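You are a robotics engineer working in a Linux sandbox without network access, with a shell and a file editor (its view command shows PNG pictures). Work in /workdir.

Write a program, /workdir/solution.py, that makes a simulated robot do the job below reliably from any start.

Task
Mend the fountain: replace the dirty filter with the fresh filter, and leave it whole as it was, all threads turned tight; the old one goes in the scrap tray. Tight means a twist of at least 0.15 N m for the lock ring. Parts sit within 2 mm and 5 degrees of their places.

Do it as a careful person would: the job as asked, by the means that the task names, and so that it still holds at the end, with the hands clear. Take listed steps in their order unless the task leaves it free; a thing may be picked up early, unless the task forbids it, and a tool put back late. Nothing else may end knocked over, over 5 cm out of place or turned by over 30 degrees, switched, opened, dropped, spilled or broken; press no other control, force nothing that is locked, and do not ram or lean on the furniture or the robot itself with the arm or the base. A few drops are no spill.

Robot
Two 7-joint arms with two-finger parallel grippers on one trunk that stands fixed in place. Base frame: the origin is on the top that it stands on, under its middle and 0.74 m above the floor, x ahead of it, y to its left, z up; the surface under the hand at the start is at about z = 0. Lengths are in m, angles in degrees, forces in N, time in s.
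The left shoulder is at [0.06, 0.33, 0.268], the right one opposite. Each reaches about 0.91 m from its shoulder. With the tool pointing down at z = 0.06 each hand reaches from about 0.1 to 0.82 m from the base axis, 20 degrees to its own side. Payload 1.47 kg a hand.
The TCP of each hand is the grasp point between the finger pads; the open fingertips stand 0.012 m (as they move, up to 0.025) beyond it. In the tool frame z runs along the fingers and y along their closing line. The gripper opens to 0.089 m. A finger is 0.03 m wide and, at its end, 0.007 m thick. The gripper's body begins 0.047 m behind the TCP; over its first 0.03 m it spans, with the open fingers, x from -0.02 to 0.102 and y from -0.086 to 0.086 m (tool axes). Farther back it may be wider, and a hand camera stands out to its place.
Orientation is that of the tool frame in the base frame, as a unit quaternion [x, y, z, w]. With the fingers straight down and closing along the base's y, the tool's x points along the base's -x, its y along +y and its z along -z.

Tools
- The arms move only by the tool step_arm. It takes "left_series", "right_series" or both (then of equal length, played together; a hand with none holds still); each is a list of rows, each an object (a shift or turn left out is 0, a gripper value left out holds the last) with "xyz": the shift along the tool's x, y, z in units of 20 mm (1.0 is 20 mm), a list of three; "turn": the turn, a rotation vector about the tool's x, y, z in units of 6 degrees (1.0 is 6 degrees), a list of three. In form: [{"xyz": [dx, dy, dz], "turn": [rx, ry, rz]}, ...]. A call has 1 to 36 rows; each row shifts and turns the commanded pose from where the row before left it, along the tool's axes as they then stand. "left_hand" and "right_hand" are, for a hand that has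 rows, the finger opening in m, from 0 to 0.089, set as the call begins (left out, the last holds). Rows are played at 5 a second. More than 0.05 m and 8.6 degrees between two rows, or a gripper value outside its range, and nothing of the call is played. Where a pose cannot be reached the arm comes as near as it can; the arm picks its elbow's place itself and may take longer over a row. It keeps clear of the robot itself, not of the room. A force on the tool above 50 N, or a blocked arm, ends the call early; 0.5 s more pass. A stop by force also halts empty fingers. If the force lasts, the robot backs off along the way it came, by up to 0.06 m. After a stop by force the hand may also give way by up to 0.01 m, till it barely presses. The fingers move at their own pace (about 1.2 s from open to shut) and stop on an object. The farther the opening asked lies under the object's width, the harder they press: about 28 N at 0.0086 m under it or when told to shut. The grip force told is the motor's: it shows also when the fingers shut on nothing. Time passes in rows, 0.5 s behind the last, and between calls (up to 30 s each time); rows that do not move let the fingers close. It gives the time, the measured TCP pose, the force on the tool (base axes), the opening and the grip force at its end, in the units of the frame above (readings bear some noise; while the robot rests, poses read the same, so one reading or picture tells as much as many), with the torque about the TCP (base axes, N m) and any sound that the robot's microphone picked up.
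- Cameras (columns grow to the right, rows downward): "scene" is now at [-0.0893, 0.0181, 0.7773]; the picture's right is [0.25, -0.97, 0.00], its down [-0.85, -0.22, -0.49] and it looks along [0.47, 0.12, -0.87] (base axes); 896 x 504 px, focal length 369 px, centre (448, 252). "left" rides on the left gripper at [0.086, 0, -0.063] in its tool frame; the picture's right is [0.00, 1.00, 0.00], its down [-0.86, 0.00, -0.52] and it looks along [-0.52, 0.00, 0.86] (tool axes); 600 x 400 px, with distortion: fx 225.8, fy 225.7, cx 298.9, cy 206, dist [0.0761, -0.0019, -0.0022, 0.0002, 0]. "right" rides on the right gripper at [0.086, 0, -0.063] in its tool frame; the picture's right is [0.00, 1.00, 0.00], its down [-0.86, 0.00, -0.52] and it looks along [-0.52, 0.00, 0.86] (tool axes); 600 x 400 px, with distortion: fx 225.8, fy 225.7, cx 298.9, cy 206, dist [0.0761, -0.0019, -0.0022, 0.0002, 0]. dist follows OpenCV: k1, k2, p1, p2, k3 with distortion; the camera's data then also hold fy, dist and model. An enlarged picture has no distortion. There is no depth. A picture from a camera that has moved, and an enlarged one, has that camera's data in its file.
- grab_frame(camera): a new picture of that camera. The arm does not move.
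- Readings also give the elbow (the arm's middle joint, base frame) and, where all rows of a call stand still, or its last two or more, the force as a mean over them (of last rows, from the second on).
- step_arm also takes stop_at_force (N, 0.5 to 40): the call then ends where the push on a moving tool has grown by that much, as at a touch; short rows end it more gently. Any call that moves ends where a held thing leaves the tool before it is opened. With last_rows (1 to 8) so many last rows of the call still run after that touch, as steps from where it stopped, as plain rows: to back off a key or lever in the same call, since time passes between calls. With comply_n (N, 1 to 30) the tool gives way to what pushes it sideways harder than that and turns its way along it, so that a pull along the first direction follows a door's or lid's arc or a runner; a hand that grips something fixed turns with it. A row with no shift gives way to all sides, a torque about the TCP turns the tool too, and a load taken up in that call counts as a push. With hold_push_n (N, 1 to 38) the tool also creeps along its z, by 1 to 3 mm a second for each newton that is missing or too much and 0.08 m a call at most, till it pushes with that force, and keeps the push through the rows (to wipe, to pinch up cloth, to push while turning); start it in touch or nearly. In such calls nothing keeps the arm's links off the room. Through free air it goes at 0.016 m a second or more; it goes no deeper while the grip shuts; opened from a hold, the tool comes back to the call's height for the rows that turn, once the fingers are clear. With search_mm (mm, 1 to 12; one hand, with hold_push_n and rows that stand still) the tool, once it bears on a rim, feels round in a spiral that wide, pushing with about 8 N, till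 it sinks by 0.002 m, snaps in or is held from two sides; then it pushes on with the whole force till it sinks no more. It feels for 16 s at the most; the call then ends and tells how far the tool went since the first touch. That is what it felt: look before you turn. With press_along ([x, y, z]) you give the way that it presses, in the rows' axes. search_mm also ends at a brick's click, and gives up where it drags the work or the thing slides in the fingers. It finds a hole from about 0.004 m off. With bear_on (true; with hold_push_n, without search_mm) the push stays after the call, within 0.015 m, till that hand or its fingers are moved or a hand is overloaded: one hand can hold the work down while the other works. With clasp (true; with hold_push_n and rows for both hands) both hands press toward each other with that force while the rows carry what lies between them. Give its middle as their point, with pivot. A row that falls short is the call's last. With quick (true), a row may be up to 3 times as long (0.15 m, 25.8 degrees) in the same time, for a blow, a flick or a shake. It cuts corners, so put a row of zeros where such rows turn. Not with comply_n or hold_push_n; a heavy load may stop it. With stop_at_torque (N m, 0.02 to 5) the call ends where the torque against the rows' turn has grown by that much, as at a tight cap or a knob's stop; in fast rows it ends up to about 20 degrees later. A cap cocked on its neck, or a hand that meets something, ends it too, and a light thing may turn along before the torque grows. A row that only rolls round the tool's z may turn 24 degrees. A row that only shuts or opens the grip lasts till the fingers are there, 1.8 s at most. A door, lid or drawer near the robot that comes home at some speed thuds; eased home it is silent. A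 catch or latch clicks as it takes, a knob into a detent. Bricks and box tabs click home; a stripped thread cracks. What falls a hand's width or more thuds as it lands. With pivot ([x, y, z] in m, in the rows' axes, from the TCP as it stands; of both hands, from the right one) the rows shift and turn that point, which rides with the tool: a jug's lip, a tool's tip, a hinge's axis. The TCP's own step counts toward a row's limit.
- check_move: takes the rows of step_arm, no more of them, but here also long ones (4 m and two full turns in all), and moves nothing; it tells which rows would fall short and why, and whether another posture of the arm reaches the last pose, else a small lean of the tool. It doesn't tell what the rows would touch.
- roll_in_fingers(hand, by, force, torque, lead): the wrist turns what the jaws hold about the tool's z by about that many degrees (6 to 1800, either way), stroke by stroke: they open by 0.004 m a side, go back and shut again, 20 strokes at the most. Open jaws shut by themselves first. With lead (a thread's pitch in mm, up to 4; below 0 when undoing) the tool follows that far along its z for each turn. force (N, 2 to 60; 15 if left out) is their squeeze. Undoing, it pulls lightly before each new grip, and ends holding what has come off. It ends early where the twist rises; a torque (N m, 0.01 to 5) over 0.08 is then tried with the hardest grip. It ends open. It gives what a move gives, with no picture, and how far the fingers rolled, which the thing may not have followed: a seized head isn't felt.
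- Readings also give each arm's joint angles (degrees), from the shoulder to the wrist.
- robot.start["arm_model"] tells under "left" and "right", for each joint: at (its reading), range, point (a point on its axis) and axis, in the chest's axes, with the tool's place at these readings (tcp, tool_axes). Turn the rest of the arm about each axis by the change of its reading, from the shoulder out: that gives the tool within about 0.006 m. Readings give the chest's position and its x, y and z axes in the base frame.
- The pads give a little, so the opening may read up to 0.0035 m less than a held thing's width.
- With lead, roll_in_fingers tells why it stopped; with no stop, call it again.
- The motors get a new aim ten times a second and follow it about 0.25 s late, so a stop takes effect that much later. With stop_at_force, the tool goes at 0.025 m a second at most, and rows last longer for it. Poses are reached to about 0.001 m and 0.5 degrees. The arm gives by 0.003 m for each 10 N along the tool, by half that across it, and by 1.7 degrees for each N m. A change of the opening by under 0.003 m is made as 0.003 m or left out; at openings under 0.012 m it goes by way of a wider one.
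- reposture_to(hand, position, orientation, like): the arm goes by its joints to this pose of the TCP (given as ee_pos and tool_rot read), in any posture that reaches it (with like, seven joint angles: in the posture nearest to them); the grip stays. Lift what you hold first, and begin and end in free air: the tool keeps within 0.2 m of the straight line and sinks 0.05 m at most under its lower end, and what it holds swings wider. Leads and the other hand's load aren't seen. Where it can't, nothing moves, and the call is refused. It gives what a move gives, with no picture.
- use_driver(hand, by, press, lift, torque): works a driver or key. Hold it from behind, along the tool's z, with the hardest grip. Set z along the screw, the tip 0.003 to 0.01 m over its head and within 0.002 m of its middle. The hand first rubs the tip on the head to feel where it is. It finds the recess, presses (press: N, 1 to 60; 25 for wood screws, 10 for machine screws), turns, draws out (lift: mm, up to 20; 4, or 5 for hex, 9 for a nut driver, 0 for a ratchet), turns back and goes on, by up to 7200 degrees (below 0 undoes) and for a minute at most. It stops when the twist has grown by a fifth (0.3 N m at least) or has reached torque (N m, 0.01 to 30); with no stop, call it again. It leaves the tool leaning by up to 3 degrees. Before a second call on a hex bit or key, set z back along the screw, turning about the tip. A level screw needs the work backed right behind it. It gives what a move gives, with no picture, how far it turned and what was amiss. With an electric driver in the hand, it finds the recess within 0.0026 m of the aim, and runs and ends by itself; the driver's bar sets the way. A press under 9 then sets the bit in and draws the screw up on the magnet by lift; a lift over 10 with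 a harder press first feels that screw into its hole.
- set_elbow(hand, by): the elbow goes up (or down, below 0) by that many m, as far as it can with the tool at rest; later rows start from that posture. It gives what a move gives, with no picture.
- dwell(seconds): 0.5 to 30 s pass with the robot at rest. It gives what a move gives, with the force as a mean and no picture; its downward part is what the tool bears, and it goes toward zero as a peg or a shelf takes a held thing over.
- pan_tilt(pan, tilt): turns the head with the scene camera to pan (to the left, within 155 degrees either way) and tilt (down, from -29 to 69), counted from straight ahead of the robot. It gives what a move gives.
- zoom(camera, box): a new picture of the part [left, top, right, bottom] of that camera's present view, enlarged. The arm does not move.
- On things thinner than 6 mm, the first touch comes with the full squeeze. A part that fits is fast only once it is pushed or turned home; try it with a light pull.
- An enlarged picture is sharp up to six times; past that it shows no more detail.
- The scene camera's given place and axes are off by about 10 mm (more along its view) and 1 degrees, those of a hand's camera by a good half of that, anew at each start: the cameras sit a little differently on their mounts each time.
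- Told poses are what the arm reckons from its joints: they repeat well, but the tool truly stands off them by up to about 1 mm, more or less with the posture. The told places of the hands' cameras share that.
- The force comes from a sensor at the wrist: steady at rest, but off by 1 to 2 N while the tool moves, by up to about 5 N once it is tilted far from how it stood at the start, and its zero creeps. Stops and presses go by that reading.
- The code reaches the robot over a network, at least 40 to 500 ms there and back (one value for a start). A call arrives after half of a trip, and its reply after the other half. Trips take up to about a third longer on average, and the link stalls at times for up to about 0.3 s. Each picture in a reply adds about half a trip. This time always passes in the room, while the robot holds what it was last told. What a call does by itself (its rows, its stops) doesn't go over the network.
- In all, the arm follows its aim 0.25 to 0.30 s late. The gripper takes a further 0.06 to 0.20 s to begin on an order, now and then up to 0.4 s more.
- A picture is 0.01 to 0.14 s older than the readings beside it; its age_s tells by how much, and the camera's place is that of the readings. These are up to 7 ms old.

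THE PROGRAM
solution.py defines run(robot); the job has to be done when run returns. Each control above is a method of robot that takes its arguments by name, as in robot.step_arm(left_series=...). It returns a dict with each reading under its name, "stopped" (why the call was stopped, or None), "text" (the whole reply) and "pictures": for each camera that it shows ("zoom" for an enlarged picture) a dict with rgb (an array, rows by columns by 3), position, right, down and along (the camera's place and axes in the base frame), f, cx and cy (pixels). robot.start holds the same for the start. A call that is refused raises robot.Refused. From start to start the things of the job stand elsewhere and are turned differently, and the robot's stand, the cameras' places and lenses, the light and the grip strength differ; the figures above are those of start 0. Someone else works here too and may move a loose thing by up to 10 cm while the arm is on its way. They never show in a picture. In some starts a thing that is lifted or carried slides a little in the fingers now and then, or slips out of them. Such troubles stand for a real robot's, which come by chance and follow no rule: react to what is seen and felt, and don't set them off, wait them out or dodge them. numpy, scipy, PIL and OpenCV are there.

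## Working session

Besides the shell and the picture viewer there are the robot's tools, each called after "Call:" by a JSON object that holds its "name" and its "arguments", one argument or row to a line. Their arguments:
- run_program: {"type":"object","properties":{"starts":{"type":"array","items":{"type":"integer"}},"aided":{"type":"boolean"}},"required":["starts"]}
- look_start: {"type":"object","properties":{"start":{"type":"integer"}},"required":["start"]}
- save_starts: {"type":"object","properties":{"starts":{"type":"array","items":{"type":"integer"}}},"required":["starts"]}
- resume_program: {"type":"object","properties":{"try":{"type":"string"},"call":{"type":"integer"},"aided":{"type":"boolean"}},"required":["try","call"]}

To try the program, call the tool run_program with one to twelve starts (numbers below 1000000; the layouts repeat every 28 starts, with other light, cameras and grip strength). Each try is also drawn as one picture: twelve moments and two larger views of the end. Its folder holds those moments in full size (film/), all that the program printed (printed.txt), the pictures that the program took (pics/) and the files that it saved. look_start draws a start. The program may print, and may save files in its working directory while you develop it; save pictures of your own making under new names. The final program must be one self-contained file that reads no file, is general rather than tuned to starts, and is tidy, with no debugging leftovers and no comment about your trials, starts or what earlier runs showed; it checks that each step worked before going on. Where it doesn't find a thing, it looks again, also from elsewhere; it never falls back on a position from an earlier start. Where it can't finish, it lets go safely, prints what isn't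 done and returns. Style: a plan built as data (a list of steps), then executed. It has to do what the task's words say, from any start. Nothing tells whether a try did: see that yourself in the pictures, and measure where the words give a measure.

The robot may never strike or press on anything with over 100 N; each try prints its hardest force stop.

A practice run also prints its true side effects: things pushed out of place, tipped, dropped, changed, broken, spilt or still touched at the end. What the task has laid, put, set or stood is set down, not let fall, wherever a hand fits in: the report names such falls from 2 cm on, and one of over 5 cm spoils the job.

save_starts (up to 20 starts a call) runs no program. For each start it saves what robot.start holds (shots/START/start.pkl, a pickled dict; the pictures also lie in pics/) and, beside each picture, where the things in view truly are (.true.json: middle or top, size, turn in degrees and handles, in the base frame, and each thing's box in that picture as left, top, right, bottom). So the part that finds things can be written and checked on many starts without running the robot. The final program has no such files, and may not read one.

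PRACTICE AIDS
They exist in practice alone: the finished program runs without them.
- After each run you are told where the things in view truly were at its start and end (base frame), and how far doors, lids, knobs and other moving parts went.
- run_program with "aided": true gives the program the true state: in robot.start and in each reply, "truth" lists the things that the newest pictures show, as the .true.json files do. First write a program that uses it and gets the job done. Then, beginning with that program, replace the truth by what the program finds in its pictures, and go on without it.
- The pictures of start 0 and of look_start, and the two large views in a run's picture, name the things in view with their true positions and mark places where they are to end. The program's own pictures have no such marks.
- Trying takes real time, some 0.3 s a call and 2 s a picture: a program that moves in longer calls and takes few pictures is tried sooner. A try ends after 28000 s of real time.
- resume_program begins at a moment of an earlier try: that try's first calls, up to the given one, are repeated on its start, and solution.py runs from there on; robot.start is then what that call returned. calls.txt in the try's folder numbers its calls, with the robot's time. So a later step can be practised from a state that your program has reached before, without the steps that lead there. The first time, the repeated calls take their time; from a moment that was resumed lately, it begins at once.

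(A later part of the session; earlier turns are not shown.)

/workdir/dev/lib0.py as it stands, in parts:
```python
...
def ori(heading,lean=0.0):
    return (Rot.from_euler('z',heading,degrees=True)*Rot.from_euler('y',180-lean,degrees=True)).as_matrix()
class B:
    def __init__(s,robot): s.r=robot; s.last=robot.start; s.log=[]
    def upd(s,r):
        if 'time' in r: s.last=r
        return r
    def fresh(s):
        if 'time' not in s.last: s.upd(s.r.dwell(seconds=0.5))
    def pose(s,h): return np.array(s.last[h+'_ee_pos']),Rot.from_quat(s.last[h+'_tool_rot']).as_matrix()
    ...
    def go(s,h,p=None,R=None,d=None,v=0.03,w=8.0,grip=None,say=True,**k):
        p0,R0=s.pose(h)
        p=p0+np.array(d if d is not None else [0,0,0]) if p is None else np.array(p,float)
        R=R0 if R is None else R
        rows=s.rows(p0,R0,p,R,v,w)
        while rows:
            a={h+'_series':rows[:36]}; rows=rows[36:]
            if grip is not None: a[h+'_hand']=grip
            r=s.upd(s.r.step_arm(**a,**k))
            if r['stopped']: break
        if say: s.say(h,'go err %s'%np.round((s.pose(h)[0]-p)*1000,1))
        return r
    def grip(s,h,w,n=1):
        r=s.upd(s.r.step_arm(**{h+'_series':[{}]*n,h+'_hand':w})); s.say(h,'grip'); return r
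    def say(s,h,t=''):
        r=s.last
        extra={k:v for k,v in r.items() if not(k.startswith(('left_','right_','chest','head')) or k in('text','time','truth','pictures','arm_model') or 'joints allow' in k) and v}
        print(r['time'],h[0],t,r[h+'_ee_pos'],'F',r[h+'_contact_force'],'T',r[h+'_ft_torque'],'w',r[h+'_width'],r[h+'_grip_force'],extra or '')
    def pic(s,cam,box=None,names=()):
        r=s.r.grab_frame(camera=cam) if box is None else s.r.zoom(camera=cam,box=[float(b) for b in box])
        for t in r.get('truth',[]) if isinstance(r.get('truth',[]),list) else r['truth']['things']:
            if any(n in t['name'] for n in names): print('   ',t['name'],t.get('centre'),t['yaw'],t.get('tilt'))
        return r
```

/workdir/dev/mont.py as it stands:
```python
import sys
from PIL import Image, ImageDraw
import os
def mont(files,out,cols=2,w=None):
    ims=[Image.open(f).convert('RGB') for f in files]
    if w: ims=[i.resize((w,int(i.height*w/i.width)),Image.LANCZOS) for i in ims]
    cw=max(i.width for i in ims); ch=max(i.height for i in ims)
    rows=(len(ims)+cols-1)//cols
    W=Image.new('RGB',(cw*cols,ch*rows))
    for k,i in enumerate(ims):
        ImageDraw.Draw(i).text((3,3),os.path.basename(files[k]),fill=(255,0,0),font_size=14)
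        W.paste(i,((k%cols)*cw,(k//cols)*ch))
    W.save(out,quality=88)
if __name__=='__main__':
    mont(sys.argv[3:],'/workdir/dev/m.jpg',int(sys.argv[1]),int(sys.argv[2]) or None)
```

```bash
cd /workdir; cut -c1-420 runs/004_start0/printed.txt; python3 dev/mont.py 3 600 $(ls runs/004_start0/pics/*.png | tail -5) runs/004_start0/film/11*
```

```text
<class 'list'>
1.8 l go err [0.5 0.  0. ] [0.3605, 0.45, 0.4] F [0.0, -0.2, 0.0] T [0.03, -0.01, 0.01] w 0.0887 0.0 
4.1 r go err [-0.4  0.3 -0.2] [0.2806, 0.1153, 0.2498] F [-1.0, 0.2, -0.7] T [-0.01, -0.13, 0.0] w 0.0887 0.1 
5.0 r go err [ 0.4 -0.2  0.2] [0.2814, 0.1148, 0.2502] F [-0.1, 0.1, -0.1] T [-0.01, -0.02, 0.0] w 0.0887 0.0 
5.8 r go err [ 0.2 -0.3  0.2] [0.2812, 0.1147, 0.2502] F [0.0, -0.1, 0.0] T [0.01, -0.01, 0.0] w 0.0887 0.2 
7.4 r grip [0.2812, 0.1147, 0.2502] F [-0.2, 0.0, -0.2] T [0.0, -0.03, 0.0] w 0.0394 0.1 
11.1 r go err [ 0.1 -0.5 -0.3] [0.2811, 0.1145, 0.1777] F [0.1, 0.0, 0.0] T [0.0, 0.01, 0.01] w 0.0394 0.0 
11.9 r go err [-0.3  0.6  0.8] [0.2807, 0.1156, 0.1788] F [-0.1, -0.1, -0.1] T [0.02, -0.01, 0.0] w 0.0394 0.2 
    fountain basin [0.281, 0.115, 0.08] -102.0 0
    nozzle cap [0.281, 0.115, 0.16] -102.0 0
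13.6 r grip [0.2809, 0.1152, 0.1788] F [0.2, -0.1, 0.1] T [-0.01, 0.02, 0.0] w 0.0241 27.8 
    fountain basin [0.281, 0.115, 0.08] -102.0 0
    nozzle cap [0.281, 0.115, 0.16] -102.0 0
14.5 r go err [ 0.   0.  -1.5] [0.2809, 0.1152, 0.1788] F [0.6, 0.8, -2.3] T [0.03, 0.01, 0.01] w 0.0241 27.6 
15.3 r go err [ 0.   0.  -1.5] [0.2809, 0.1152, 0.1788] F [1.1, 2.3, -6.7] T [0.09, -0.04, 0.01] w 0.0241 27.5 
16.2 r go err [ 0.   0.  -1.4] [0.2809, 0.1152, 0.1789] F [1.7, 3.3, -8.6] T [0.1, -0.02, 0.02] w 0.0241 27.8 
17.0 r go err [ 0.1 -0.5 -1.3] [0.281, 0.1147, 0.1791] F [2.0, 2.8, -9.8] T [0.17, 0.01, -0.01] w 0.0241 28.0 
17.8 r go err [-0.4 -0.9 -1.2] [0.2806, 0.1138, 0.1794] F [1.1, -0.3, -14.7] T [0.01, 0.01, -0.01] w 0.0241 28.2 
18.6 r go err [-0.3  0.1  0.6] [0.2803, 0.1139, 0.1815] F [-0.2, -0.2, -16.1] T [0.04, 0.0, 0.0] w 0.0241 27.8 
19.5 r go err [0.  0.1 0. ] [0.2803, 0.114, 0.183] F [0.2, 0.1, -16.1] T [0.03, 0.05, 0.0] w 0.0241 28.0 
20.3 r go err [ 0.1  0.1 -0.6] [0.2804, 0.1141, 0.1839] F [-0.1, 0.0, -15.9] T [0.02, 0.01, 0.0] w 0.0241 27.7 
21.2 r go err [0.2 0.1 5.3] [0.2806, 0.1142, 0.1907] F [-0.4, 0.0, -14.3] T [-0.14, 0.04, 0.0] w 0.0241 28.0 
22.8 r go err [0.7 0.4 0.9] [0.2813, 0.1146, 0.1931] F [0.3, -0.1, -16.2] T [0.04, 0.05, 0.0] w 0.0241 27.7 
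    fountain basin [0.282, 0.113, 0.094] -103.0 1
    nozzle cap [0.281, 0.115, 0.174] -102.0 1
{'stopped': None, 'text': 'right hand would fall short: row 2 (row 2: the arm would meet the other arm; short by 0.4 m and 0.0 degrees; no clear posture reaches the last pose from here)', 'right hand would fall short': 'row 2 (row 2: the arm would meet the other arm; short by 0.4 m and 0.0 degrees; no clear posture reaches the last pose from here)', 'truth': [{'name': 'fountain basin', 'centre': [0.282, 0.113, 0.094]
{'stopped': None, 'text': 'every row is in reach', 'every row is in reach': '', 'truth': [{'name': 'fountain basin', 'centre': [0.282, 0.113, 0.094], 'size': [0.173, 0.173, 0.16], 'yaw': -103.0, 'tilt': 1, 'foot_top_z': [0.012, 0.175]}, {'name': 'drinking dish', 'centre': [0.282, 0.114, 0.095], 'size': [0.176, 0.176, 0.023], 'yaw': -103.0, 'tilt': 1, 'foot_top_z': [0.082, 0.108]}, {'name': 'fresh filter', 'centre': [
```

View /workdir/dev/m.jpg

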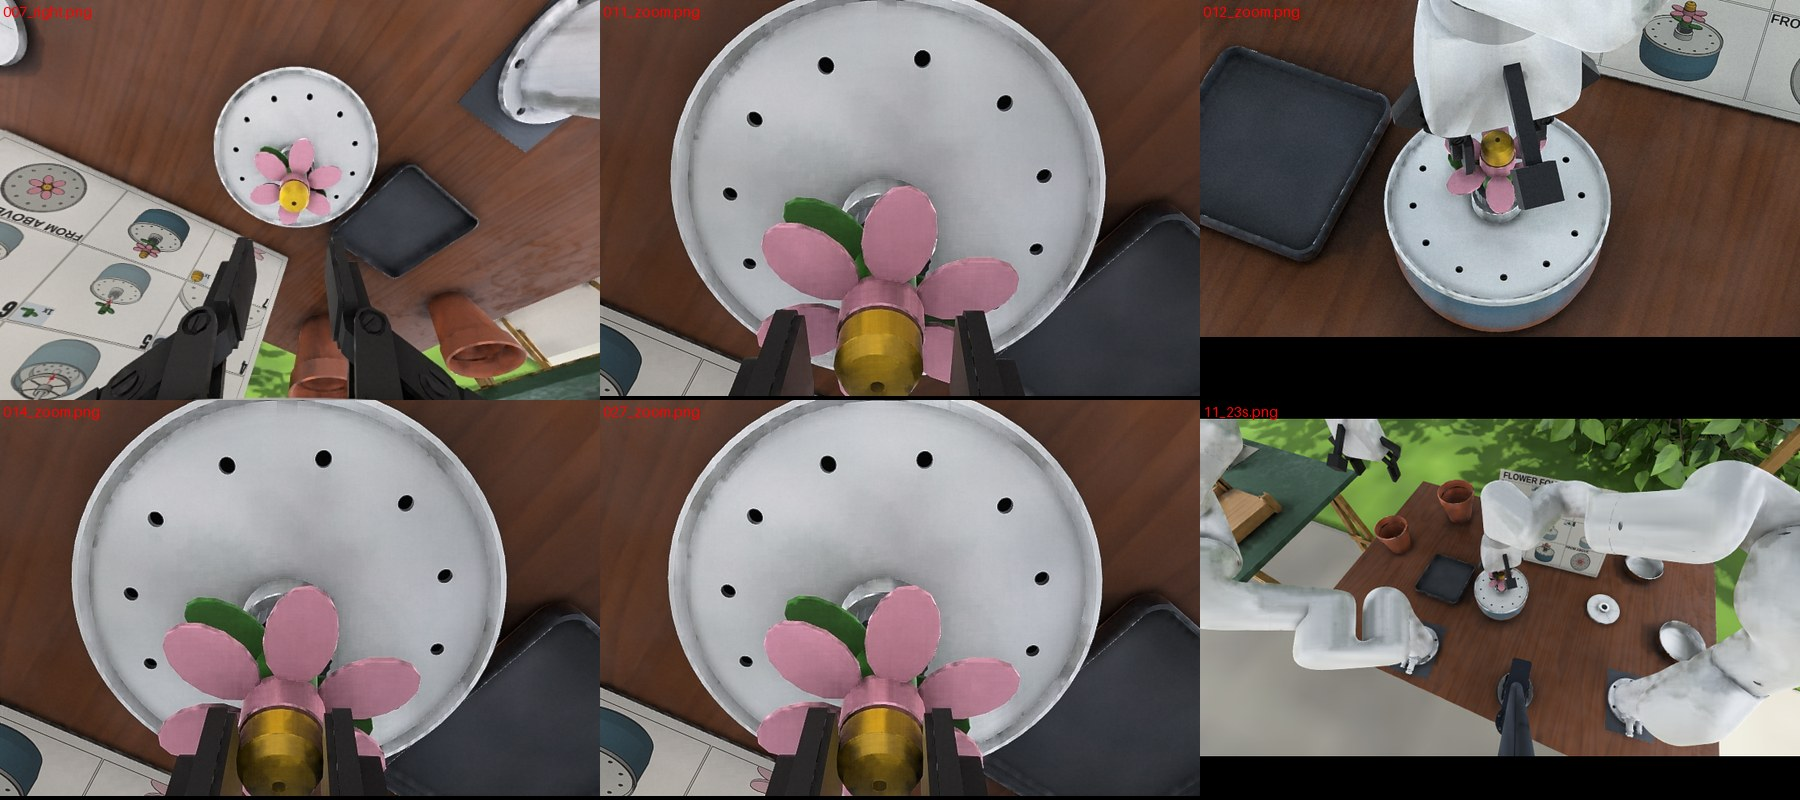

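```bash
cd /workdir; cat runs/004_start0/calls.txt | sed -n 10,16p; cat dev/lib0.py - > solution.py <<'E'
def run(robot):
    b=B(robot); h='right'; c=np.array([0.281,0.115,0]); b.fresh()
    def st(rows,t='',**k):
        r=b.upd(robot.step_arm(right_series=rows,**k)); b.say(h,t)
    st([{'xyz':[0,0,-0.05]}]*6+[{}]*3,'pull')
    for i in range(3):
        st([{'turn':[0,0,0.5]}]*4+[{}]*3,'tw+')
    b.pic(h,[200,120,400,320],['cap','basin'])
    for i in range(3):
        st([{'turn':[0,0,-0.5]}]*4+[{}]*3,'tw-')
    b.pic(h,[200,120,400,320],['cap','basin'])
    for i in range(3):
        st([{'turn':[0,0,2]},{'turn':[0,0,-2]},{'turn':[0,0,-2]},{'turn':[0,0,2]}]*3+[{}]*3,'fast')
    b.pic(h,[200,120,400,320],['cap','basin'])
    for i in range(3):
        st([{'turn':[.3,0,0]},{'turn':[-.3,0,0]},{'turn':[-.3,0,0]},{'turn':[.3,0,0]}]*3+[{}]*3,'rock',pivot=[0,0,0.02])
    b.pic(h,[200,120,400,320],['cap','basin'])
E
```

```text
10 12.1 s zoom
11 13.6 s step_arm
12 13.7 s zoom
13 14.5 s step_arm
14 15.3 s step_arm
15 16.2 s step_arm
16 17.0 s step_arm
```

Call:
{"name": "resume_program", "arguments": {
  "try": "004_start0",
  "call": 11,
  "aided": true
}}

```text
start 0: the program ran to its end; ended at 50 s after 17 calls; force stops 0; side effects: ff eye is still touched; picture: runs/005_start0/film.png
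truly, at the start (base frame, m): fountain basin middle [0.281, 0.115, 0.08], turned -102.0 degrees; drinking dish middle [0.281, 0.115, 0.081], turned -102.0 degrees; fresh filter middle [0.337, -0.236, 0.011], turned -87.0 degrees; flower stem middle [0.281, 0.115, 0.122], turned -102.0 degrees; petal ring middle [0.281, 0.115, 0.144], turned -102.0 degrees; lock ring middle [0.281, 0.115, 0.1], turned -102.0 degrees; nozzle cap middle [0.281, 0.115, 0.16], turned -102.0 degrees; scrap top [0.316, 0.332, 0.004], turned -97.0 degrees; fountain leaflet middle [0.567, -0.002, 0.132], turned -92.0 degrees; scrap tray middle [0.316, 0.332, 0.011], turned -97.0 degrees
truly, at the end (base frame, m): fountain basin middle [0.281, 0.115, 0.08], turned -115.0 degrees; drinking dish middle [0.281, 0.115, 0.081], turned -115.0 degrees; fresh filter middle [0.337, -0.236, 0.011], turned -87.0 degrees; flower stem middle [0.281, 0.115, 0.122], turned -115.0 degrees; petal ring middle [0.281, 0.115, 0.144], turned -116.0 degrees; lock ring middle [0.281, 0.115, 0.1], turned -115.0 degrees; nozzle cap middle [0.281, 0.115, 0.16], turned -115.0 degrees; scrap top [0.316, 0.332, 0.004], turned -97.0 degrees; scrap tray middle [0.316, 0.332, 0.011], turned -97.0 degrees; fountain leaflet middle [0.567, -0.002, 0.132], turned -92.0 degrees; clay flowerpot middle [0.422, 0.57, 0.052], turned -97.0 degrees; clay flowerpot middle [0.641, 0.391, 0.063], turned -97.0 degrees
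16.0 r pull [0.2815, 0.1145, 0.1789] F [2.7, 2.7, -8.9] T [0.13, 0.01, -0.01] w 0.0241 28.1 
18.0 r tw+ [0.2806, 0.1143, 0.179] F [-0.9, -0.5, -13.8] T [0.0, 0.01, 0.0] w 0.0241 28.0 
20.0 r tw+ [0.2811, 0.1145, 0.1793] F [1.0, -0.6, -14.2] T [0.01, -0.1, -0.02] w 0.0241 27.6 
22.1 r tw+ [0.2805, 0.1146, 0.1792] F [-0.2, -0.2, -14.6] T [0.11, 0.03, 0.01] w 0.0241 28.2 
    fountain basin [0.28, 0.114, 0.08] -131.0 0
    nozzle cap [0.281, 0.115, 0.16] -138.0 0
24.2 r tw- [0.2809, 0.1145, 0.1794] F [-0.4, -1.1, -13.3] T [-0.02, 0.0, 0.0] w 0.0241 27.7 
26.2 r tw- [0.2811, 0.1142, 0.179] F [0.1, -0.1, -14.2] T [0.05, 0.02, -0.02] w 0.0241 28.2 
28.3 r tw- [0.2808, 0.1143, 0.1791] F [0.3, 0.3, -14.4] T [0.11, 0.01, 0.03] w 0.0235 27.8 
    fountain basin [0.281, 0.114, 0.08] -109.0 0
    nozzle cap [0.281, 0.114, 0.16] -102.0 0
32.0 r fast [0.281, 0.1143, 0.1799] F [1.1, 0.4, -14.4] T [0.06, 0.01, -0.01] w 0.0235 27.5 
35.7 r fast [0.2811, 0.1151, 0.181] F [0.2, 0.0, -9.4] T [0.04, -0.02, 0.0] w 0.0241 27.6 
39.3 r fast [0.2813, 0.1149, 0.1819] F [0.5, -0.2, -6.6] T [0.04, 0.01, 0.0] w 0.0241 27.6 
    fountain basin [0.281, 0.115, 0.08] -115.0 0
    nozzle cap [0.281, 0.115, 0.16] -115.0 0
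43.0 r rock [0.2814, 0.115, 0.1832] F [0.0, 0.1, -3.6] T [0.07, 0.01, 0.01] w 0.0241 28.0 
46.7 r rock [0.2813, 0.115, 0.1832] F [-0.3, 0.3, -3.3] T [0.09, 0.07, 0.0] w 0.0241 28.0 
50.3 r rock [0.2814, 0.115, 0.1832] F [0.0, 0.3, -3.3] T [0.07, 0.02, -0.01] w 0.0241 27.9 
    fountain basin [0.281, 0.115, 0.08] -115.0 0
    nozzle cap [0.281, 0.115, 0.16] -115.0 0
```

```bash
cd /workdir; python3 - <<'E'
s=open('dev/lib0.py').read()
s=s.replace("s.log=[]","s.cmd={}")
s=s.replace("""        p0,R0=s.pose(h)
        p=p0+""","""        p0,R0=s.cmd.get(h) or s.pose(h)
        p=p0+""")
s=s.replace("""        if say: s.say(h,'go""","""        s.cmd[h]=None if r['stopped'] or 'hold_push_n' in k or 'comply_n' in k else (p,R)
        if say: s.say(h,'go""")
open('dev/lib0.py','w').write(s)
E
cat dev/lib0.py - > solution.py <<'E'
def run(robot):
    b=B(robot); h='right'; c=np.array([0.281,0.115,0]); L='left'
    Z=[180,140,420,300]
    az=100; u=np.array([np.cos(np.radians(az)),np.sin(np.radians(az)),0])
    b.go(L,[0.36,0.3,0.35],ori(140))
    b.go(L,c+u*0.12+[0,0,0.25],ori(az+180),grip=0.0)
    b.go(L,c+u*0.09+[0,0,0.14],ori(az+180,35))
    print(b.last['left_joint angles'])
    b.go(L,c+u*0.07+[0,0,0.12])
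    b.go(L,c+u*0.07+[0,0,0.09],v=0.004,stop_at_force=4)
    b.go(h,[0.33,-0.1,0.33],ori(-90),grip=0.04)
    b.go(h,[0.33,-0.1,0.33],ori(-180))
    b.go(h,c+[0,0,0.25],ori(-250))
    print(b.last['right_joint angles'])
    b.go(h,c+[0,0,0.178],v=0.01)
    b.pic('scene',[350,150,550,330])
    b.grip(h,0.0)
    r=b.upd(robot.step_arm(left_series=[{}]*8,hold_push_n=20,bear_on=True,press_along=(b.pose(L)[1].T@[0,0,-1]).tolist())); b.say(L,'bear'); b.cmd[L]=None
    for i in range(12):
        b.go(h,d=[0,0,0.0012]); b.say(L)
        if abs(b.last['right_contact_force'][2])<1.5 and i>2: break
    b.go(h,d=[0,0,0.02])
    b.pic(h,Z,['cap','basin'])
    b.pic(L,[150,150,450,400],['cap','basin'])
E
```

```text
(no output)
```

Call:
{"name": "run_program", "arguments": {
  "starts": [0],
  "aided": true
}}

```text
start 0: the program ran to its end; ended at 36 s after 22 calls; force stops 0; side effects: ff cover is still touched; ff eye is still touched; picture: runs/006_start0/film.png
truly, at the start (base frame, m): fountain basin middle [0.281, 0.115, 0.08], turned -102.0 degrees; drinking dish middle [0.281, 0.115, 0.081], turned -102.0 degrees; fresh filter middle [0.337, -0.236, 0.011], turned -87.0 degrees; flower stem middle [0.281, 0.115, 0.122], turned -102.0 degrees; petal ring middle [0.281, 0.115, 0.144], turned -102.0 degrees; lock ring middle [0.281, 0.115, 0.1], turned -102.0 degrees; nozzle cap middle [0.281, 0.115, 0.16], turned -102.0 degrees; scrap top [0.316, 0.332, 0.004], turned -97.0 degrees; fountain leaflet middle [0.567, -0.002, 0.132], turned -92.0 degrees; scrap tray middle [0.316, 0.332, 0.011], turned -97.0 degrees
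truly, at the end (base frame, m): fountain basin middle [0.281, 0.115, 0.08], turned -102.0 degrees; drinking dish middle [0.281, 0.115, 0.081], turned -102.0 degrees; fresh filter middle [0.337, -0.236, 0.011], turned -87.0 degrees; flower stem middle [0.281, 0.115, 0.122], turned -102.0 degrees; petal ring middle [0.281, 0.115, 0.144], turned -102.0 degrees; lock ring middle [0.281, 0.115, 0.1], turned -102.0 degrees; nozzle cap middle [0.281, 0.115, 0.188], turned -103.0 degrees; scrap top [0.316, 0.332, 0.004], turned -97.0 degrees; scrap tray middle [0.316, 0.332, 0.011], turned -97.0 degrees; fountain leaflet middle [0.567, -0.002, 0.132], turned -92.0 degrees; clay flowerpot middle [0.422, 0.57, 0.052], turned -97.0 degrees; clay flowerpot middle [0.641, 0.391, 0.063], turned -97.0 degrees
nged by as much as was asked; the commanded pose now lies on the row's line, as far along as the tool got"}
17.1 r go err [-0.5 -0.2 -0.2] [0.3295, -0.1002, 0.3298] F [0.2, 0.1, 0.0] T [0.0, 0.02, 0.0] w 0.0394 0.0 
20.2 r go err [-0.6 -0.1 -0.2] [0.3294, -0.1001, 0.3298] F [0.0, -0.1, -0.1] T [0.02, -0.01, 0.0] w 0.0394 0.2 
22.6 r go err [-0.4  0.7 -0.9] [0.2806, 0.1157, 0.2491] F [-0.1, -0.2, -0.2] T [0.05, 0.0, 0.0] w 0.0394 0.0 
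[5.8, 9.1, 61.5, 107.8, -8.9, 68.2, 140.3]
24.8 r go err [-0.1  0.  -0.6] [0.2809, 0.115, 0.1774] F [0.1, 0.0, 0.1] T [0.01, 0.01, 0.01] w 0.0394 0.0 
26.4 r grip [0.2811, 0.1151, 0.1776] F [1.4, 0.7, 0.0] T [0.03, 0.0, 0.0] w 0.0235 27.9 
28.6 l bear [0.2687, 0.1842, 0.1063] F [-4.8, 2.9, 20.7] T [-0.1, 0.19, -0.03] w 0.0 21.9 
29.4 r go err [ 0.2  0.1 -1.6] [0.2812, 0.1151, 0.1776] F [1.7, 1.5, -2.4] T [0.05, -0.04, 0.02] w 0.0235 27.6 
29.4 l  [0.2687, 0.1842, 0.1063] F [-4.7, 2.8, 20.7] T [-0.09, 0.2, -0.04] w 0.0 22.0 
30.2 r go err [ 0.2  0.1 -2.8] [0.2812, 0.1151, 0.1776] F [1.7, 2.3, -5.1] T [0.06, -0.05, 0.02] w 0.0235 28.1 
30.2 l  [0.2687, 0.1842, 0.1063] F [-4.8, 2.7, 20.7] T [-0.09, 0.18, -0.01] w 0.0 22.2 
31.1 r go err [ 0.2  0.  -4. ] [0.2812, 0.115, 0.1776] F [2.2, 3.4, -7.3] T [0.08, -0.05, 0.02] w 0.0235 28.0 
31.1 l  [0.2687, 0.1842, 0.1063] F [-4.8, 2.8, 20.7] T [-0.09, 0.19, -0.02] w 0.0 22.3 
31.9 r go err [ 0.2  0.  -5.2] [0.2812, 0.115, 0.1776] F [3.2, 5.4, -11.7] T [0.12, -0.09, 0.03] w 0.0235 28.3 
31.9 l  [0.2687, 0.1842, 0.1063] F [-4.8, 2.8, 20.8] T [-0.1, 0.18, -0.03] w 0.0 21.5 
32.7 r go err [ 0.2 -0.1 -6.4] [0.2812, 0.1149, 0.1776] F [3.8, 6.1, -13.9] T [0.21, -0.05, 0.02] w 0.0235 28.2 
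32.7 l  [0.2688, 0.1841, 0.1063] F [-4.9, 2.8, 20.8] T [-0.09, 0.18, -0.03] w 0.0 21.9 
33.6 r go err [ 0.2 -0.2 -7.5] [0.2812, 0.1148, 0.1777] F [4.3, 7.4, -15.9] T [0.21, -0.05, 0.02] w 0.0235 27.8 
33.6 l  [0.2688, 0.1841, 0.1063] F [-4.5, 2.5, 20.7] T [-0.09, 0.18, -0.04] w 0.0 21.8 
34.4 r go err [ 0.3 -0.5 -0.8] [0.2813, 0.1145, 0.1856] F [-0.3, 0.0, 0.1] T [0.0, -0.05, 0.0] w 0.0235 27.7 {'heard': 'pop'}
34.4 l  [0.2689, 0.1839, 0.1063] F [-3.6, 1.6, 20.0] T [-0.13, 0.17, -0.03] w 0.0 21.8 {'heard': 'pop'}
35.2 r go err [-0.3 -0.2 -0.4] [0.2807, 0.1148, 0.206] F [0.1, -0.1, -0.3] T [0.02, 0.01, -0.01] w 0.0235 27.7 
    fountain basin [0.281, 0.115, 0.08] -102.0 0
    nozzle cap [0.281, 0.115, 0.188] -103.0 0
    fountain basin [0.281, 0.115, 0.08] -102.0 0
    nozzle cap [0.281, 0.115, 0.188] -103.0 0
```

```bash
cd /workdir; head -7 runs/006_start0/printed.txt | cut -c1-420; python3 dev/mont.py 3 600 $(ls runs/006_start0/pics/*.png | tail -3); tail -3 runs/006_start0/calls.txt
```

```text
4.2 l go err [ 0.1  0.2 -0.8] [0.3601, 0.3002, 0.3492] F [0.0, -0.4, -0.1] T [0.06, 0.0, 0.0] w 0.0887 0.0 
8.4 l go err [ 0.   0.5 -1.7] [0.2602, 0.2337, 0.2483] F [-0.1, -0.2, -0.2] T [0.03, 0.0, 0.01] w 0.0 17.6 
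11.2 l go err [-0.9 -0.6 -1.5] [0.2645, 0.203, 0.1385] F [0.4, 1.5, -0.4] T [-0.2, 0.09, -0.04] w 0.0 18.0 
[42.3, -82.6, -66.9, 181.0, -42.2, 55.4, 133.8]
12.2 l go err [-1.   0.1 -1.7] [0.2678, 0.184, 0.1183] F [0.3, 0.7, -0.1] T [-0.09, 0.08, 0.0] w 0.0 17.3 
14.1 l go err [-0.1  0.3 16.8] [0.2687, 0.1842, 0.1068] F [0.2, 1.0, 1.0] T [-0.1, 0.04, 0.01] w 0.0 21.8 {'stopped': "stopped in row 5 (left hand): the force on the tool changed by as much as was asked; the commanded pose now lies on the row's line, as far along as the tool got", 'stopped in row 5 (left hand)': "the force on the tool changed by as much as was asked; the commanded pose now lies on the row's line, as 
17.1 r go err [-0.5 -0.2 -0.2] [0.3295, -0.1002, 0.3298] F [0.2, 0.1, 0.0] T [0.0, 0.02, 0.0] w 0.0394 0.0 
20 35.2 s step_arm
21 35.3 s zoom
22 35.4 s zoom
```

View /workdir/dev/m.jpg

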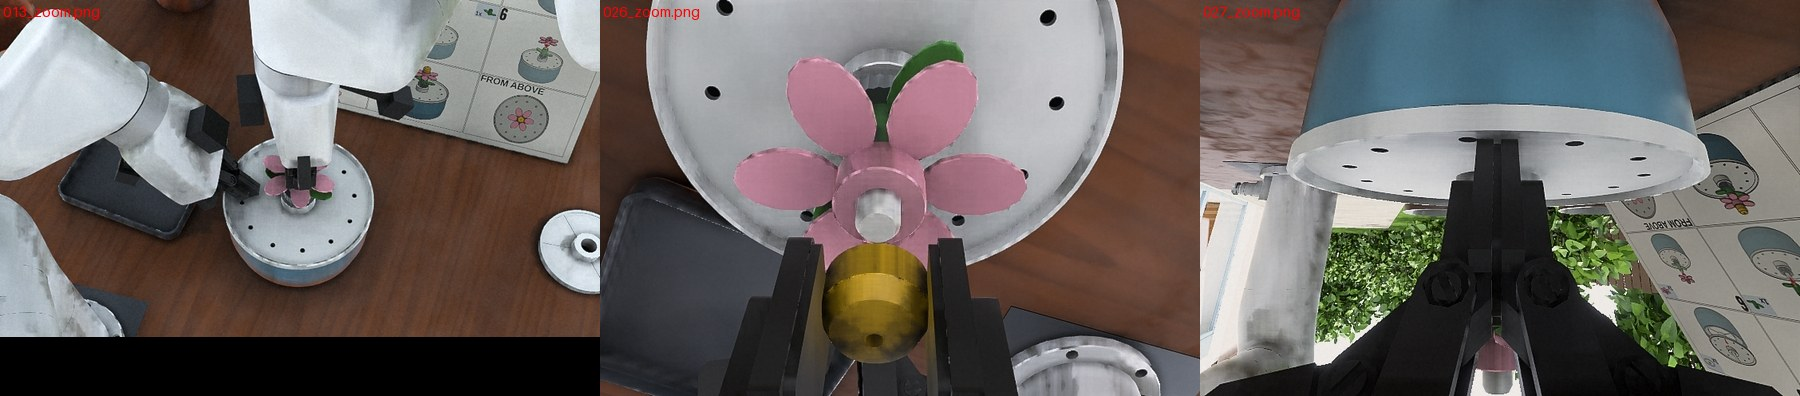

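```bash
cd /workdir; python3 - <<'E'
s=open('dev/lib0.py').read()
s=s.replace("or 'joints allow' in k) and v}","or 'joints allow' in k or k.startswith('stopped ')) and v}\n        if extra.get('stopped'): extra['stopped']=extra['stopped'][:110]")
open('dev/lib0.py','w').write(s)
E
cat dev/lib0.py - > solution.py <<'E'
def run(robot):
    b=B(robot); h='right'; c=np.array([0.281,0.115,0]); L='left'; b.fresh()
    Z=[180,140,420,300]
    b.go(L,d=[0,0.02,0.05],v=0.01)
    b.go(L,[0.35,0.4,0.3],ori(200),grip=0.089)
    def park(xy,z,name):
        b.go(h,[*b.pose(h)[0][:2],0.22],say=False)
        b.go(h,[*xy,0.22],say=False)
        b.go(h,[*xy,z+0.006],say=False)
        b.go(h,[*xy,z-0.004],v=0.001,stop_at_force=2)
        b.grip(h,0.05)
        b.go(h,[*xy,z+0.05],say=False)
        b.pic(h,Z,[name])
        b.go(h,[*xy,0.22],say=False)
        b.go(h,c+[0,0,0.22],say=False)
    park([0.40,0.0],0.026,'cap')
    b.go(h,c+[0,0,0.20],ori(-192))
    b.pic(h,Z)
    b.grip(h,0.036)
    b.go(h,c+[0,0,0.175],v=0.01)
    b.go(h,c+[0,0,0.16],v=0.001,stop_at_force=2)
    b.go(h,d=[0,0,0.0015])
    b.grip(h,0.0)
    b.go(h,d=[0,0,0.03],v=0.004,stop_at_force=8)
    b.pic(h,Z,['petal','stem'])
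    park([0.35,-0.08],0.031,'petal')
    b.go(h,c+[0,0,0.19],ori(-102))
    b.pic(h,Z)
    b.grip(h,0.036)
    b.go(h,c+[0,0,0.145],v=0.004,stop_at_force=3)
    b.grip(h,0.0)
    b.go(h,d=[0,0,0.06],v=0.004,stop_at_force=8)
    b.pic(h,Z,['stem'])
    park([0.26,-0.04],0.038,'stem')
    b.go(h,c+[0,0,0.19],ori(-130))
    b.pic(h,Z)
    b.go(h,c+[0,0,0.120],v=0.004,stop_at_force=3)
    b.pic(h,Z)
    b.grip(h,0.0)
    for i in range(4):
        b.upd(robot.step_arm(right_series=[{'turn':[0,0,-0.1]}]*2+[{}]*2)); b.say(h,'turn')
    for i in range(2):
        b.upd(robot.step_arm(right_series=[{'turn':[0,0,-1]}]*3+[{}]*2)); b.say(h,'turn')
    b.pic(h,Z,['lock','basin','dish'])
    for i in range(6):
        r=b.upd(robot.roll_in_fingers(hand=h,by=-360,lead=-2)); b.say(h,'roll')
        b.pic(h,Z,['lock','basin'])
        if r['right_grip_force']>5: break
E
```

```text
(no output)
```

Call:
{"name": "resume_program", "arguments": {
  "try": "006_start0",
  "call": 20,
  "aided": true
}}

```text
start 0: the program ran to its end; ended at 234 s after 63 calls; force stops 0; side effects: ff lock is still touched; picture: runs/007_start0/film.png
truly, at the start (base frame, m): fountain basin middle [0.281, 0.115, 0.08], turned -102.0 degrees; drinking dish middle [0.281, 0.115, 0.081], turned -102.0 degrees; fresh filter middle [0.337, -0.236, 0.011], turned -87.0 degrees; flower stem middle [0.281, 0.115, 0.122], turned -102.0 degrees; petal ring middle [0.281, 0.115, 0.144], turned -102.0 degrees; lock ring middle [0.281, 0.115, 0.1], turned -102.0 degrees; nozzle cap middle [0.281, 0.115, 0.16], turned -102.0 degrees; scrap top [0.316, 0.332, 0.004], turned -97.0 degrees; fountain leaflet middle [0.567, -0.002, 0.132], turned -92.0 degrees; scrap tray middle [0.316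, 0.332, 0.011], turned -97.0 degrees
truly, at the end (base frame, m): fountain basin middle [0.281, 0.115, 0.08], turned -102.0 degrees; drinking dish middle [0.281, 0.115, 0.081], turned -102.0 degrees; fresh filter middle [0.337, -0.236, 0.011], turned -87.0 degrees; flower stem middle [0.26, -0.04, 0.015], turned -103.0 degrees; petal ring middle [0.35, -0.079, 0.007], turned -102.0 degrees; lock ring middle [0.282, 0.115, 0.111], turned -61.0 degrees; nozzle cap middle [0.401, 0.001, 0.008], turned -103.0 degrees; scrap top [0.316, 0.332, 0.004], turned -97.0 degrees; scrap tray middle [0.316, 0.332, 0.011], turned -97.0 degrees; fountain leaflet middle [0.567, -0.002, 0.132], turned -92.0 degrees; clay flowerpot middle [0.422, 0.57, 0.052], turned -97.0 degrees; clay flowerpot middle [0.641, 0.391, 0.063], turned -97.0 degrees
, 0.0, -0.1] T [0.0, 0.03, 0.0] w 0.036 0.1 
87.1 r go err [-0.4 -0.6  0.1] [0.2806, 0.1144, 0.1451] F [0.0, -0.1, -0.1] T [0.01, -0.01, 0.0] w 0.036 0.1 
88.6 r grip [0.2805, 0.1141, 0.1446] F [0.3, -0.1, -0.3] T [0.01, 0.04, 0.0] w 0.0211 28.2 
92.2 r go err [-0.5 -0.4  0.1] [0.2805, 0.1146, 0.2051] F [0.2, 0.0, -0.4] T [0.0, 0.02, -0.01] w 0.0211 27.8 
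    flower stem [0.281, 0.115, 0.182] -103.0 1
99.4 r go err [-0.8  0.6  3.7] [0.2592, -0.0394, 0.0377] F [0.3, 0.2, 0.6] T [0.01, 0.03, 0.0] w 0.0211 28.0 {'stopped': 'stopped in row 9 (right hand): the force on the tool changed by as much as was asked; the commanded pose now l'}
100.8 r grip [0.2594, -0.0402, 0.0376] F [0.2, 0.0, -0.2] T [0.01, 0.03, 0.0] w 0.05 0.0 
    flower stem [0.26, -0.04, 0.015] -103.0 0
107.1 r go err [0.8 0.4 0.5] [0.2818, 0.1154, 0.1905] F [0.2, 0.1, -0.5] T [-0.01, 0.01, 0.0] w 0.05 0.0 
111.4 r go err [ 0.3 -0.4 -0.6] [0.2813, 0.1146, 0.1194] F [0.4, -0.1, -0.3] T [0.02, 0.06, 0.0] w 0.05 0.0 
113.0 r grip [0.281, 0.1147, 0.1196] F [-0.1, 0.4, 0.2] T [0.0, 0.05, 0.0] w 0.034 27.8 
114.4 r turn [0.281, 0.1147, 0.1196] F [0.2, 0.1, 0.1] T [0.01, 0.07, -0.02] w 0.034 27.7 
115.8 r turn [0.281, 0.1147, 0.1196] F [-0.1, 0.0, 0.2] T [0.01, 0.0, -0.02] w 0.034 27.9 
117.3 r turn [0.281, 0.1147, 0.1196] F [0.3, 0.3, 0.2] T [-0.03, 0.04, 0.0] w 0.034 28.2 
118.8 r turn [0.281, 0.1147, 0.1196] F [0.3, -0.2, 0.5] T [0.02, 0.03, -0.02] w 0.034 28.3 
120.4 r turn [0.2811, 0.1147, 0.1197] F [0.4, -0.2, 0.1] T [0.03, 0.03, 0.02] w 0.034 28.2 
122.0 r turn [0.2811, 0.1147, 0.1198] F [0.4, -0.1, 0.1] T [-0.01, 0.07, 0.02] w 0.034 27.9 
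    fountain basin [0.281, 0.115, 0.08] -102.0 0
    drinking dish [0.281, 0.115, 0.081] -102.0 0
    lock ring [0.281, 0.115, 0.1] -61.0 0
158.9 r roll [0.281, 0.1148, 0.122] F [0.4, -0.1, 0.0] T [0.02, 0.05, 0.0] w 0.0507 0.0 {'fingers rolled': -360.0, 'strokes': 4}
    fountain basin [0.281, 0.115, 0.08] -102.0 0
    lock ring [0.281, 0.115, 0.102] -61.0 0
196.7 r roll [0.2807, 0.1149, 0.1236] F [0.3, 0.2, 0.0] T [-0.03, 0.04, 0.0] w 0.0507 0.1 {'fingers rolled': -360.0, 'strokes': 4}
    fountain basin [0.281, 0.115, 0.08] -102.0 0
    lock ring [0.281, 0.115, 0.104] -61.0 0
233.4 r roll [0.2812, 0.1144, 0.131] F [0.3, 0.3, -0.1] T [-0.04, 0.05, -0.01] w 0.034 28.0 {'stopped': 'it has come off its thread and is still held', 'fingers rolled': -360.0, 'strokes': 4}
    fountain basin [0.281, 0.115, 0.08] -102.0 0
    lock ring [0.282, 0.115, 0.111] -61.0 1
```

```bash
cd /workdir; d=$(ls -d runs/* | tail -1); cut -c1-400 $d/printed.txt; python3 dev/mont.py 4 450 $(ls $d/pics/*zoom.png | tail -16); tail -3 $d/calls.txt
```

```text
37.0 l go err [-0.6 -1.1 -5.6] [0.2684, 0.2029, 0.1509] F [0.1, 0.7, -0.4] T [-0.12, 0.05, -0.01] w 0.0 17.4 
39.9 l go err [ 0.4 -1.1 -3.6] [0.3504, 0.3989, 0.2964] F [0.0, -0.1, -0.4] T [0.02, -0.01, 0.01] w 0.0887 0.0 
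47.0 r go err [0.5 0.7 3.5] [0.4005, 0.0007, 0.0255] F [0.0, -0.2, 0.2] T [0.03, 0.01, -0.01] w 0.0235 27.3 {'stopped': 'stopped in row 10 (right hand): the force on the tool changed by as much as was asked; the commanded pose now '}
48.5 r grip [0.4005, 0.0008, 0.0255] F [-0.1, 0.0, 0.0] T [0.01, -0.02, 0.0] w 0.0503 0.0 
    nozzle cap [0.401, 0.001, 0.008] -103.0 0
55.3 r go err [-0.1 -0.8  0.7] [0.2809, 0.1142, 0.2007] F [0.0, 0.0, 0.2] T [0.01, -0.02, -0.01] w 0.0503 0.0 
56.7 r grip [0.2808, 0.1146, 0.2005] F [-0.1, 0.0, -0.3] T [0.01, -0.02, -0.01] w 0.0357 0.0 
57.9 r go err [-0.1 -0.6  0.1] [0.2809, 0.1144, 0.1751] F [0.2, 0.0, -0.1] T [0.01, 0.03, 0.0] w 0.0357 0.0 
61.6 r go err [ 0.1 -0.7  3.5] [0.2811, 0.1143, 0.1635] F [-0.2, -0.1, 0.1] T [0.02, -0.03, 0.0] w 0.0357 0.0 {'stopped': 'stopped in row 15 (right hand): the force on the tool changed by as much as was asked; the commanded pose now '}
62.4 r go err [0.3 0.1 0.2] [0.2814, 0.1144, 0.1652] F [0.0, -0.2, 0.1] T [0.03, 0.01, -0.01] w 0.0357 0.1 
63.8 r grip [0.2815, 0.1144, 0.1653] F [0.2, 0.2, 0.0] T [-0.03, 0.02, -0.01] w 0.0258 27.9 
66.0 r go err [-0.2  0.4  0.3] [0.2809, 0.1147, 0.1953] F [0.1, 0.0, -0.3] T [0.0, 0.01, -0.01] w 0.0258 27.9 
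    flower stem [0.281, 0.114, 0.122] -102.0 0
    petal ring [0.281, 0.115, 0.173] -102.0 0
73.6 r go err [0.4 0.9 1.5] [0.3504, -0.0791, 0.0285] F [0.2, 0.2, -0.1] T [-0.03, 0.03, 0.0] w 0.0258 27.8 {'stopped': 'stopped in row 10 (right hand): the force on the tool changed by as much as was asked; the commanded pose now '}
74.8 r grip [0.3505, -0.0791, 0.0285] F [0.0, -0.1, -0.2] T [0.02, -0.01, 0.0] w 0.05 0.1 
    petal ring [0.35, -0.079, 0.007] -102.0 0
82.7 r go err [-0.9 -0.6  0.9] [0.2801, 0.1144, 0.1909] F [-0.5, 0.3, 0.1] T [-0.05, -0.07, 0.0] w 0.05 0.0 
84.1 r grip [0.2801, 0.1144, 0.1905] F [0.2, 0.0, -0.1] T [0.0, 0.03, 0.0] w 0.036 0.1 
87.1 r go err [-0.4 -0.6  0.1] [0.2806, 0.1144, 0.1451] F [0.0, -0.1, -0.1] T [0.01, -0.01, 0.0] w 0.036 0.1 
88.6 r grip [0.2805, 0.1141, 0.1446] F [0.3, -0.1, -0.3] T [0.01, 0.04, 0.0] w 0.0211 28.2 
92.2 r go err [-0.5 -0.4  0.1] [0.2805, 0.1146, 0.2051] F [0.2, 0.0, -0.4] T [0.0, 0.02, -0.01] w 0.0211 27.8 
    flower stem [0.281, 0.115, 0.182] -103.0 1
99.4 r go err [-0.8  0.6  3.7] [0.2592, -0.0394, 0.0377] F [0.3, 0.2, 0.6] T [0.01, 0.03, 0.0] w 0.0211 28.0 {'stopped': 'stopped in row 9 (right hand): the force on the tool changed by as much as was asked; the commanded pose now l'}
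100.8 r grip [0.2594, -0.0402, 0.0376] F [0.2, 0.0, -0.2] T [0.01, 0.03, 0.0] w 0.05 0.0 
    flower stem [0.26, -0.04, 0.015] -103.0 0
107.1 r go err [0.8 0.4 0.5] [0.2818, 0.1154, 0.1905] F [0.2, 0.1, -0.5] T [-0.01, 0.01, 0.0] w 0.05 0.0 
111.4 r go err [ 0.3 -0.4 -0.6] [0.2813, 0.1146, 0.1194] F [0.4, -0.1, -0.3] T [0.02, 0.06, 0.0] w 0.05 0.0 
113.0 r grip [0.281, 0.1147, 0.1196] F [-0.1, 0.4, 0.2] T [0.0, 0.05, 0.0] w 0.034 27.8 
114.4 r turn [0.281, 0.1147, 0.1196] F [0.2, 0.1, 0.1] T [0.01, 0.07, -0.02] w 0.034 27.7 
115.8 r turn [0.281, 0.1147, 0.1196] F [-0.1, 0.0, 0.2] T [0.01, 0.0, -0.02] w 0.034 27.9 
117.3 r turn [0.281, 0.1147, 0.1196] F [0.3, 0.3, 0.2] T [-0.03, 0.04, 0.0] w 0.034 28.2 
118.8 r turn [0.281, 0.1147, 0.1196] F [0.3, -0.2, 0.5] T [0.02, 0.03, -0.02] w 0.034 28.3 
120.4 r turn [0.2811, 0.1147, 0.1197] F [0.4, -0.2, 0.1] T [0.03, 0.03, 0.02] w 0.034 28.2 
122.0 r turn [0.2811, 0.1147, 0.1198] F [0.4, -0.1, 0.1] T [-0.01, 0.07, 0.02] w 0.034 27.9 
    fountain basin [0.281, 0.115, 0.08] -102.0 0
    drinking dish [0.281, 0.115, 0.081] -102.0 0
    lock ring [0.281, 0.115, 0.1] -61.0 0
158.9 r roll [0.281, 0.1148, 0.122] F [0.4, -0.1, 0.0] T [0.02, 0.05, 0.0] w 0.0507 0.0 {'fingers rolled': -360.0, 'strokes': 4}
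    fountain basin [0.281, 0.115, 0.08] -102.0 0
    lock ring [0.281, 0.115, 0.102] -61.0 0
196.7 r roll [0.2807, 0.1149, 0.1236] F [0.3, 0.2, 0.0] T [-0.03, 0.04, 0.0] w 0.0507 0.1 {'fingers rolled': -360.0, 'strokes': 4}
    fountain basin [0.281, 0.115, 0.08] -102.0 0
    lock ring [0.281, 0.115, 0.104] -61.0 0
233.4 r roll [0.2812, 0.1144, 0.131] F [0.3, 0.3, -0.1] T [-0.04, 0.05, -0.01] w 0.034 28.0 {'stopped': 'it has come off its thread and is still held', 'fingers rolled': -360.0, 'strokes': 4}
    fountain basin [0.281, 0.115, 0.08] -102.0 0
    lock ring [0.282, 0.115, 0.111] -61.0 1
81 196.8 s zoom
82 233.4 s roll_in_fingers
83 233.4 s zoom
```

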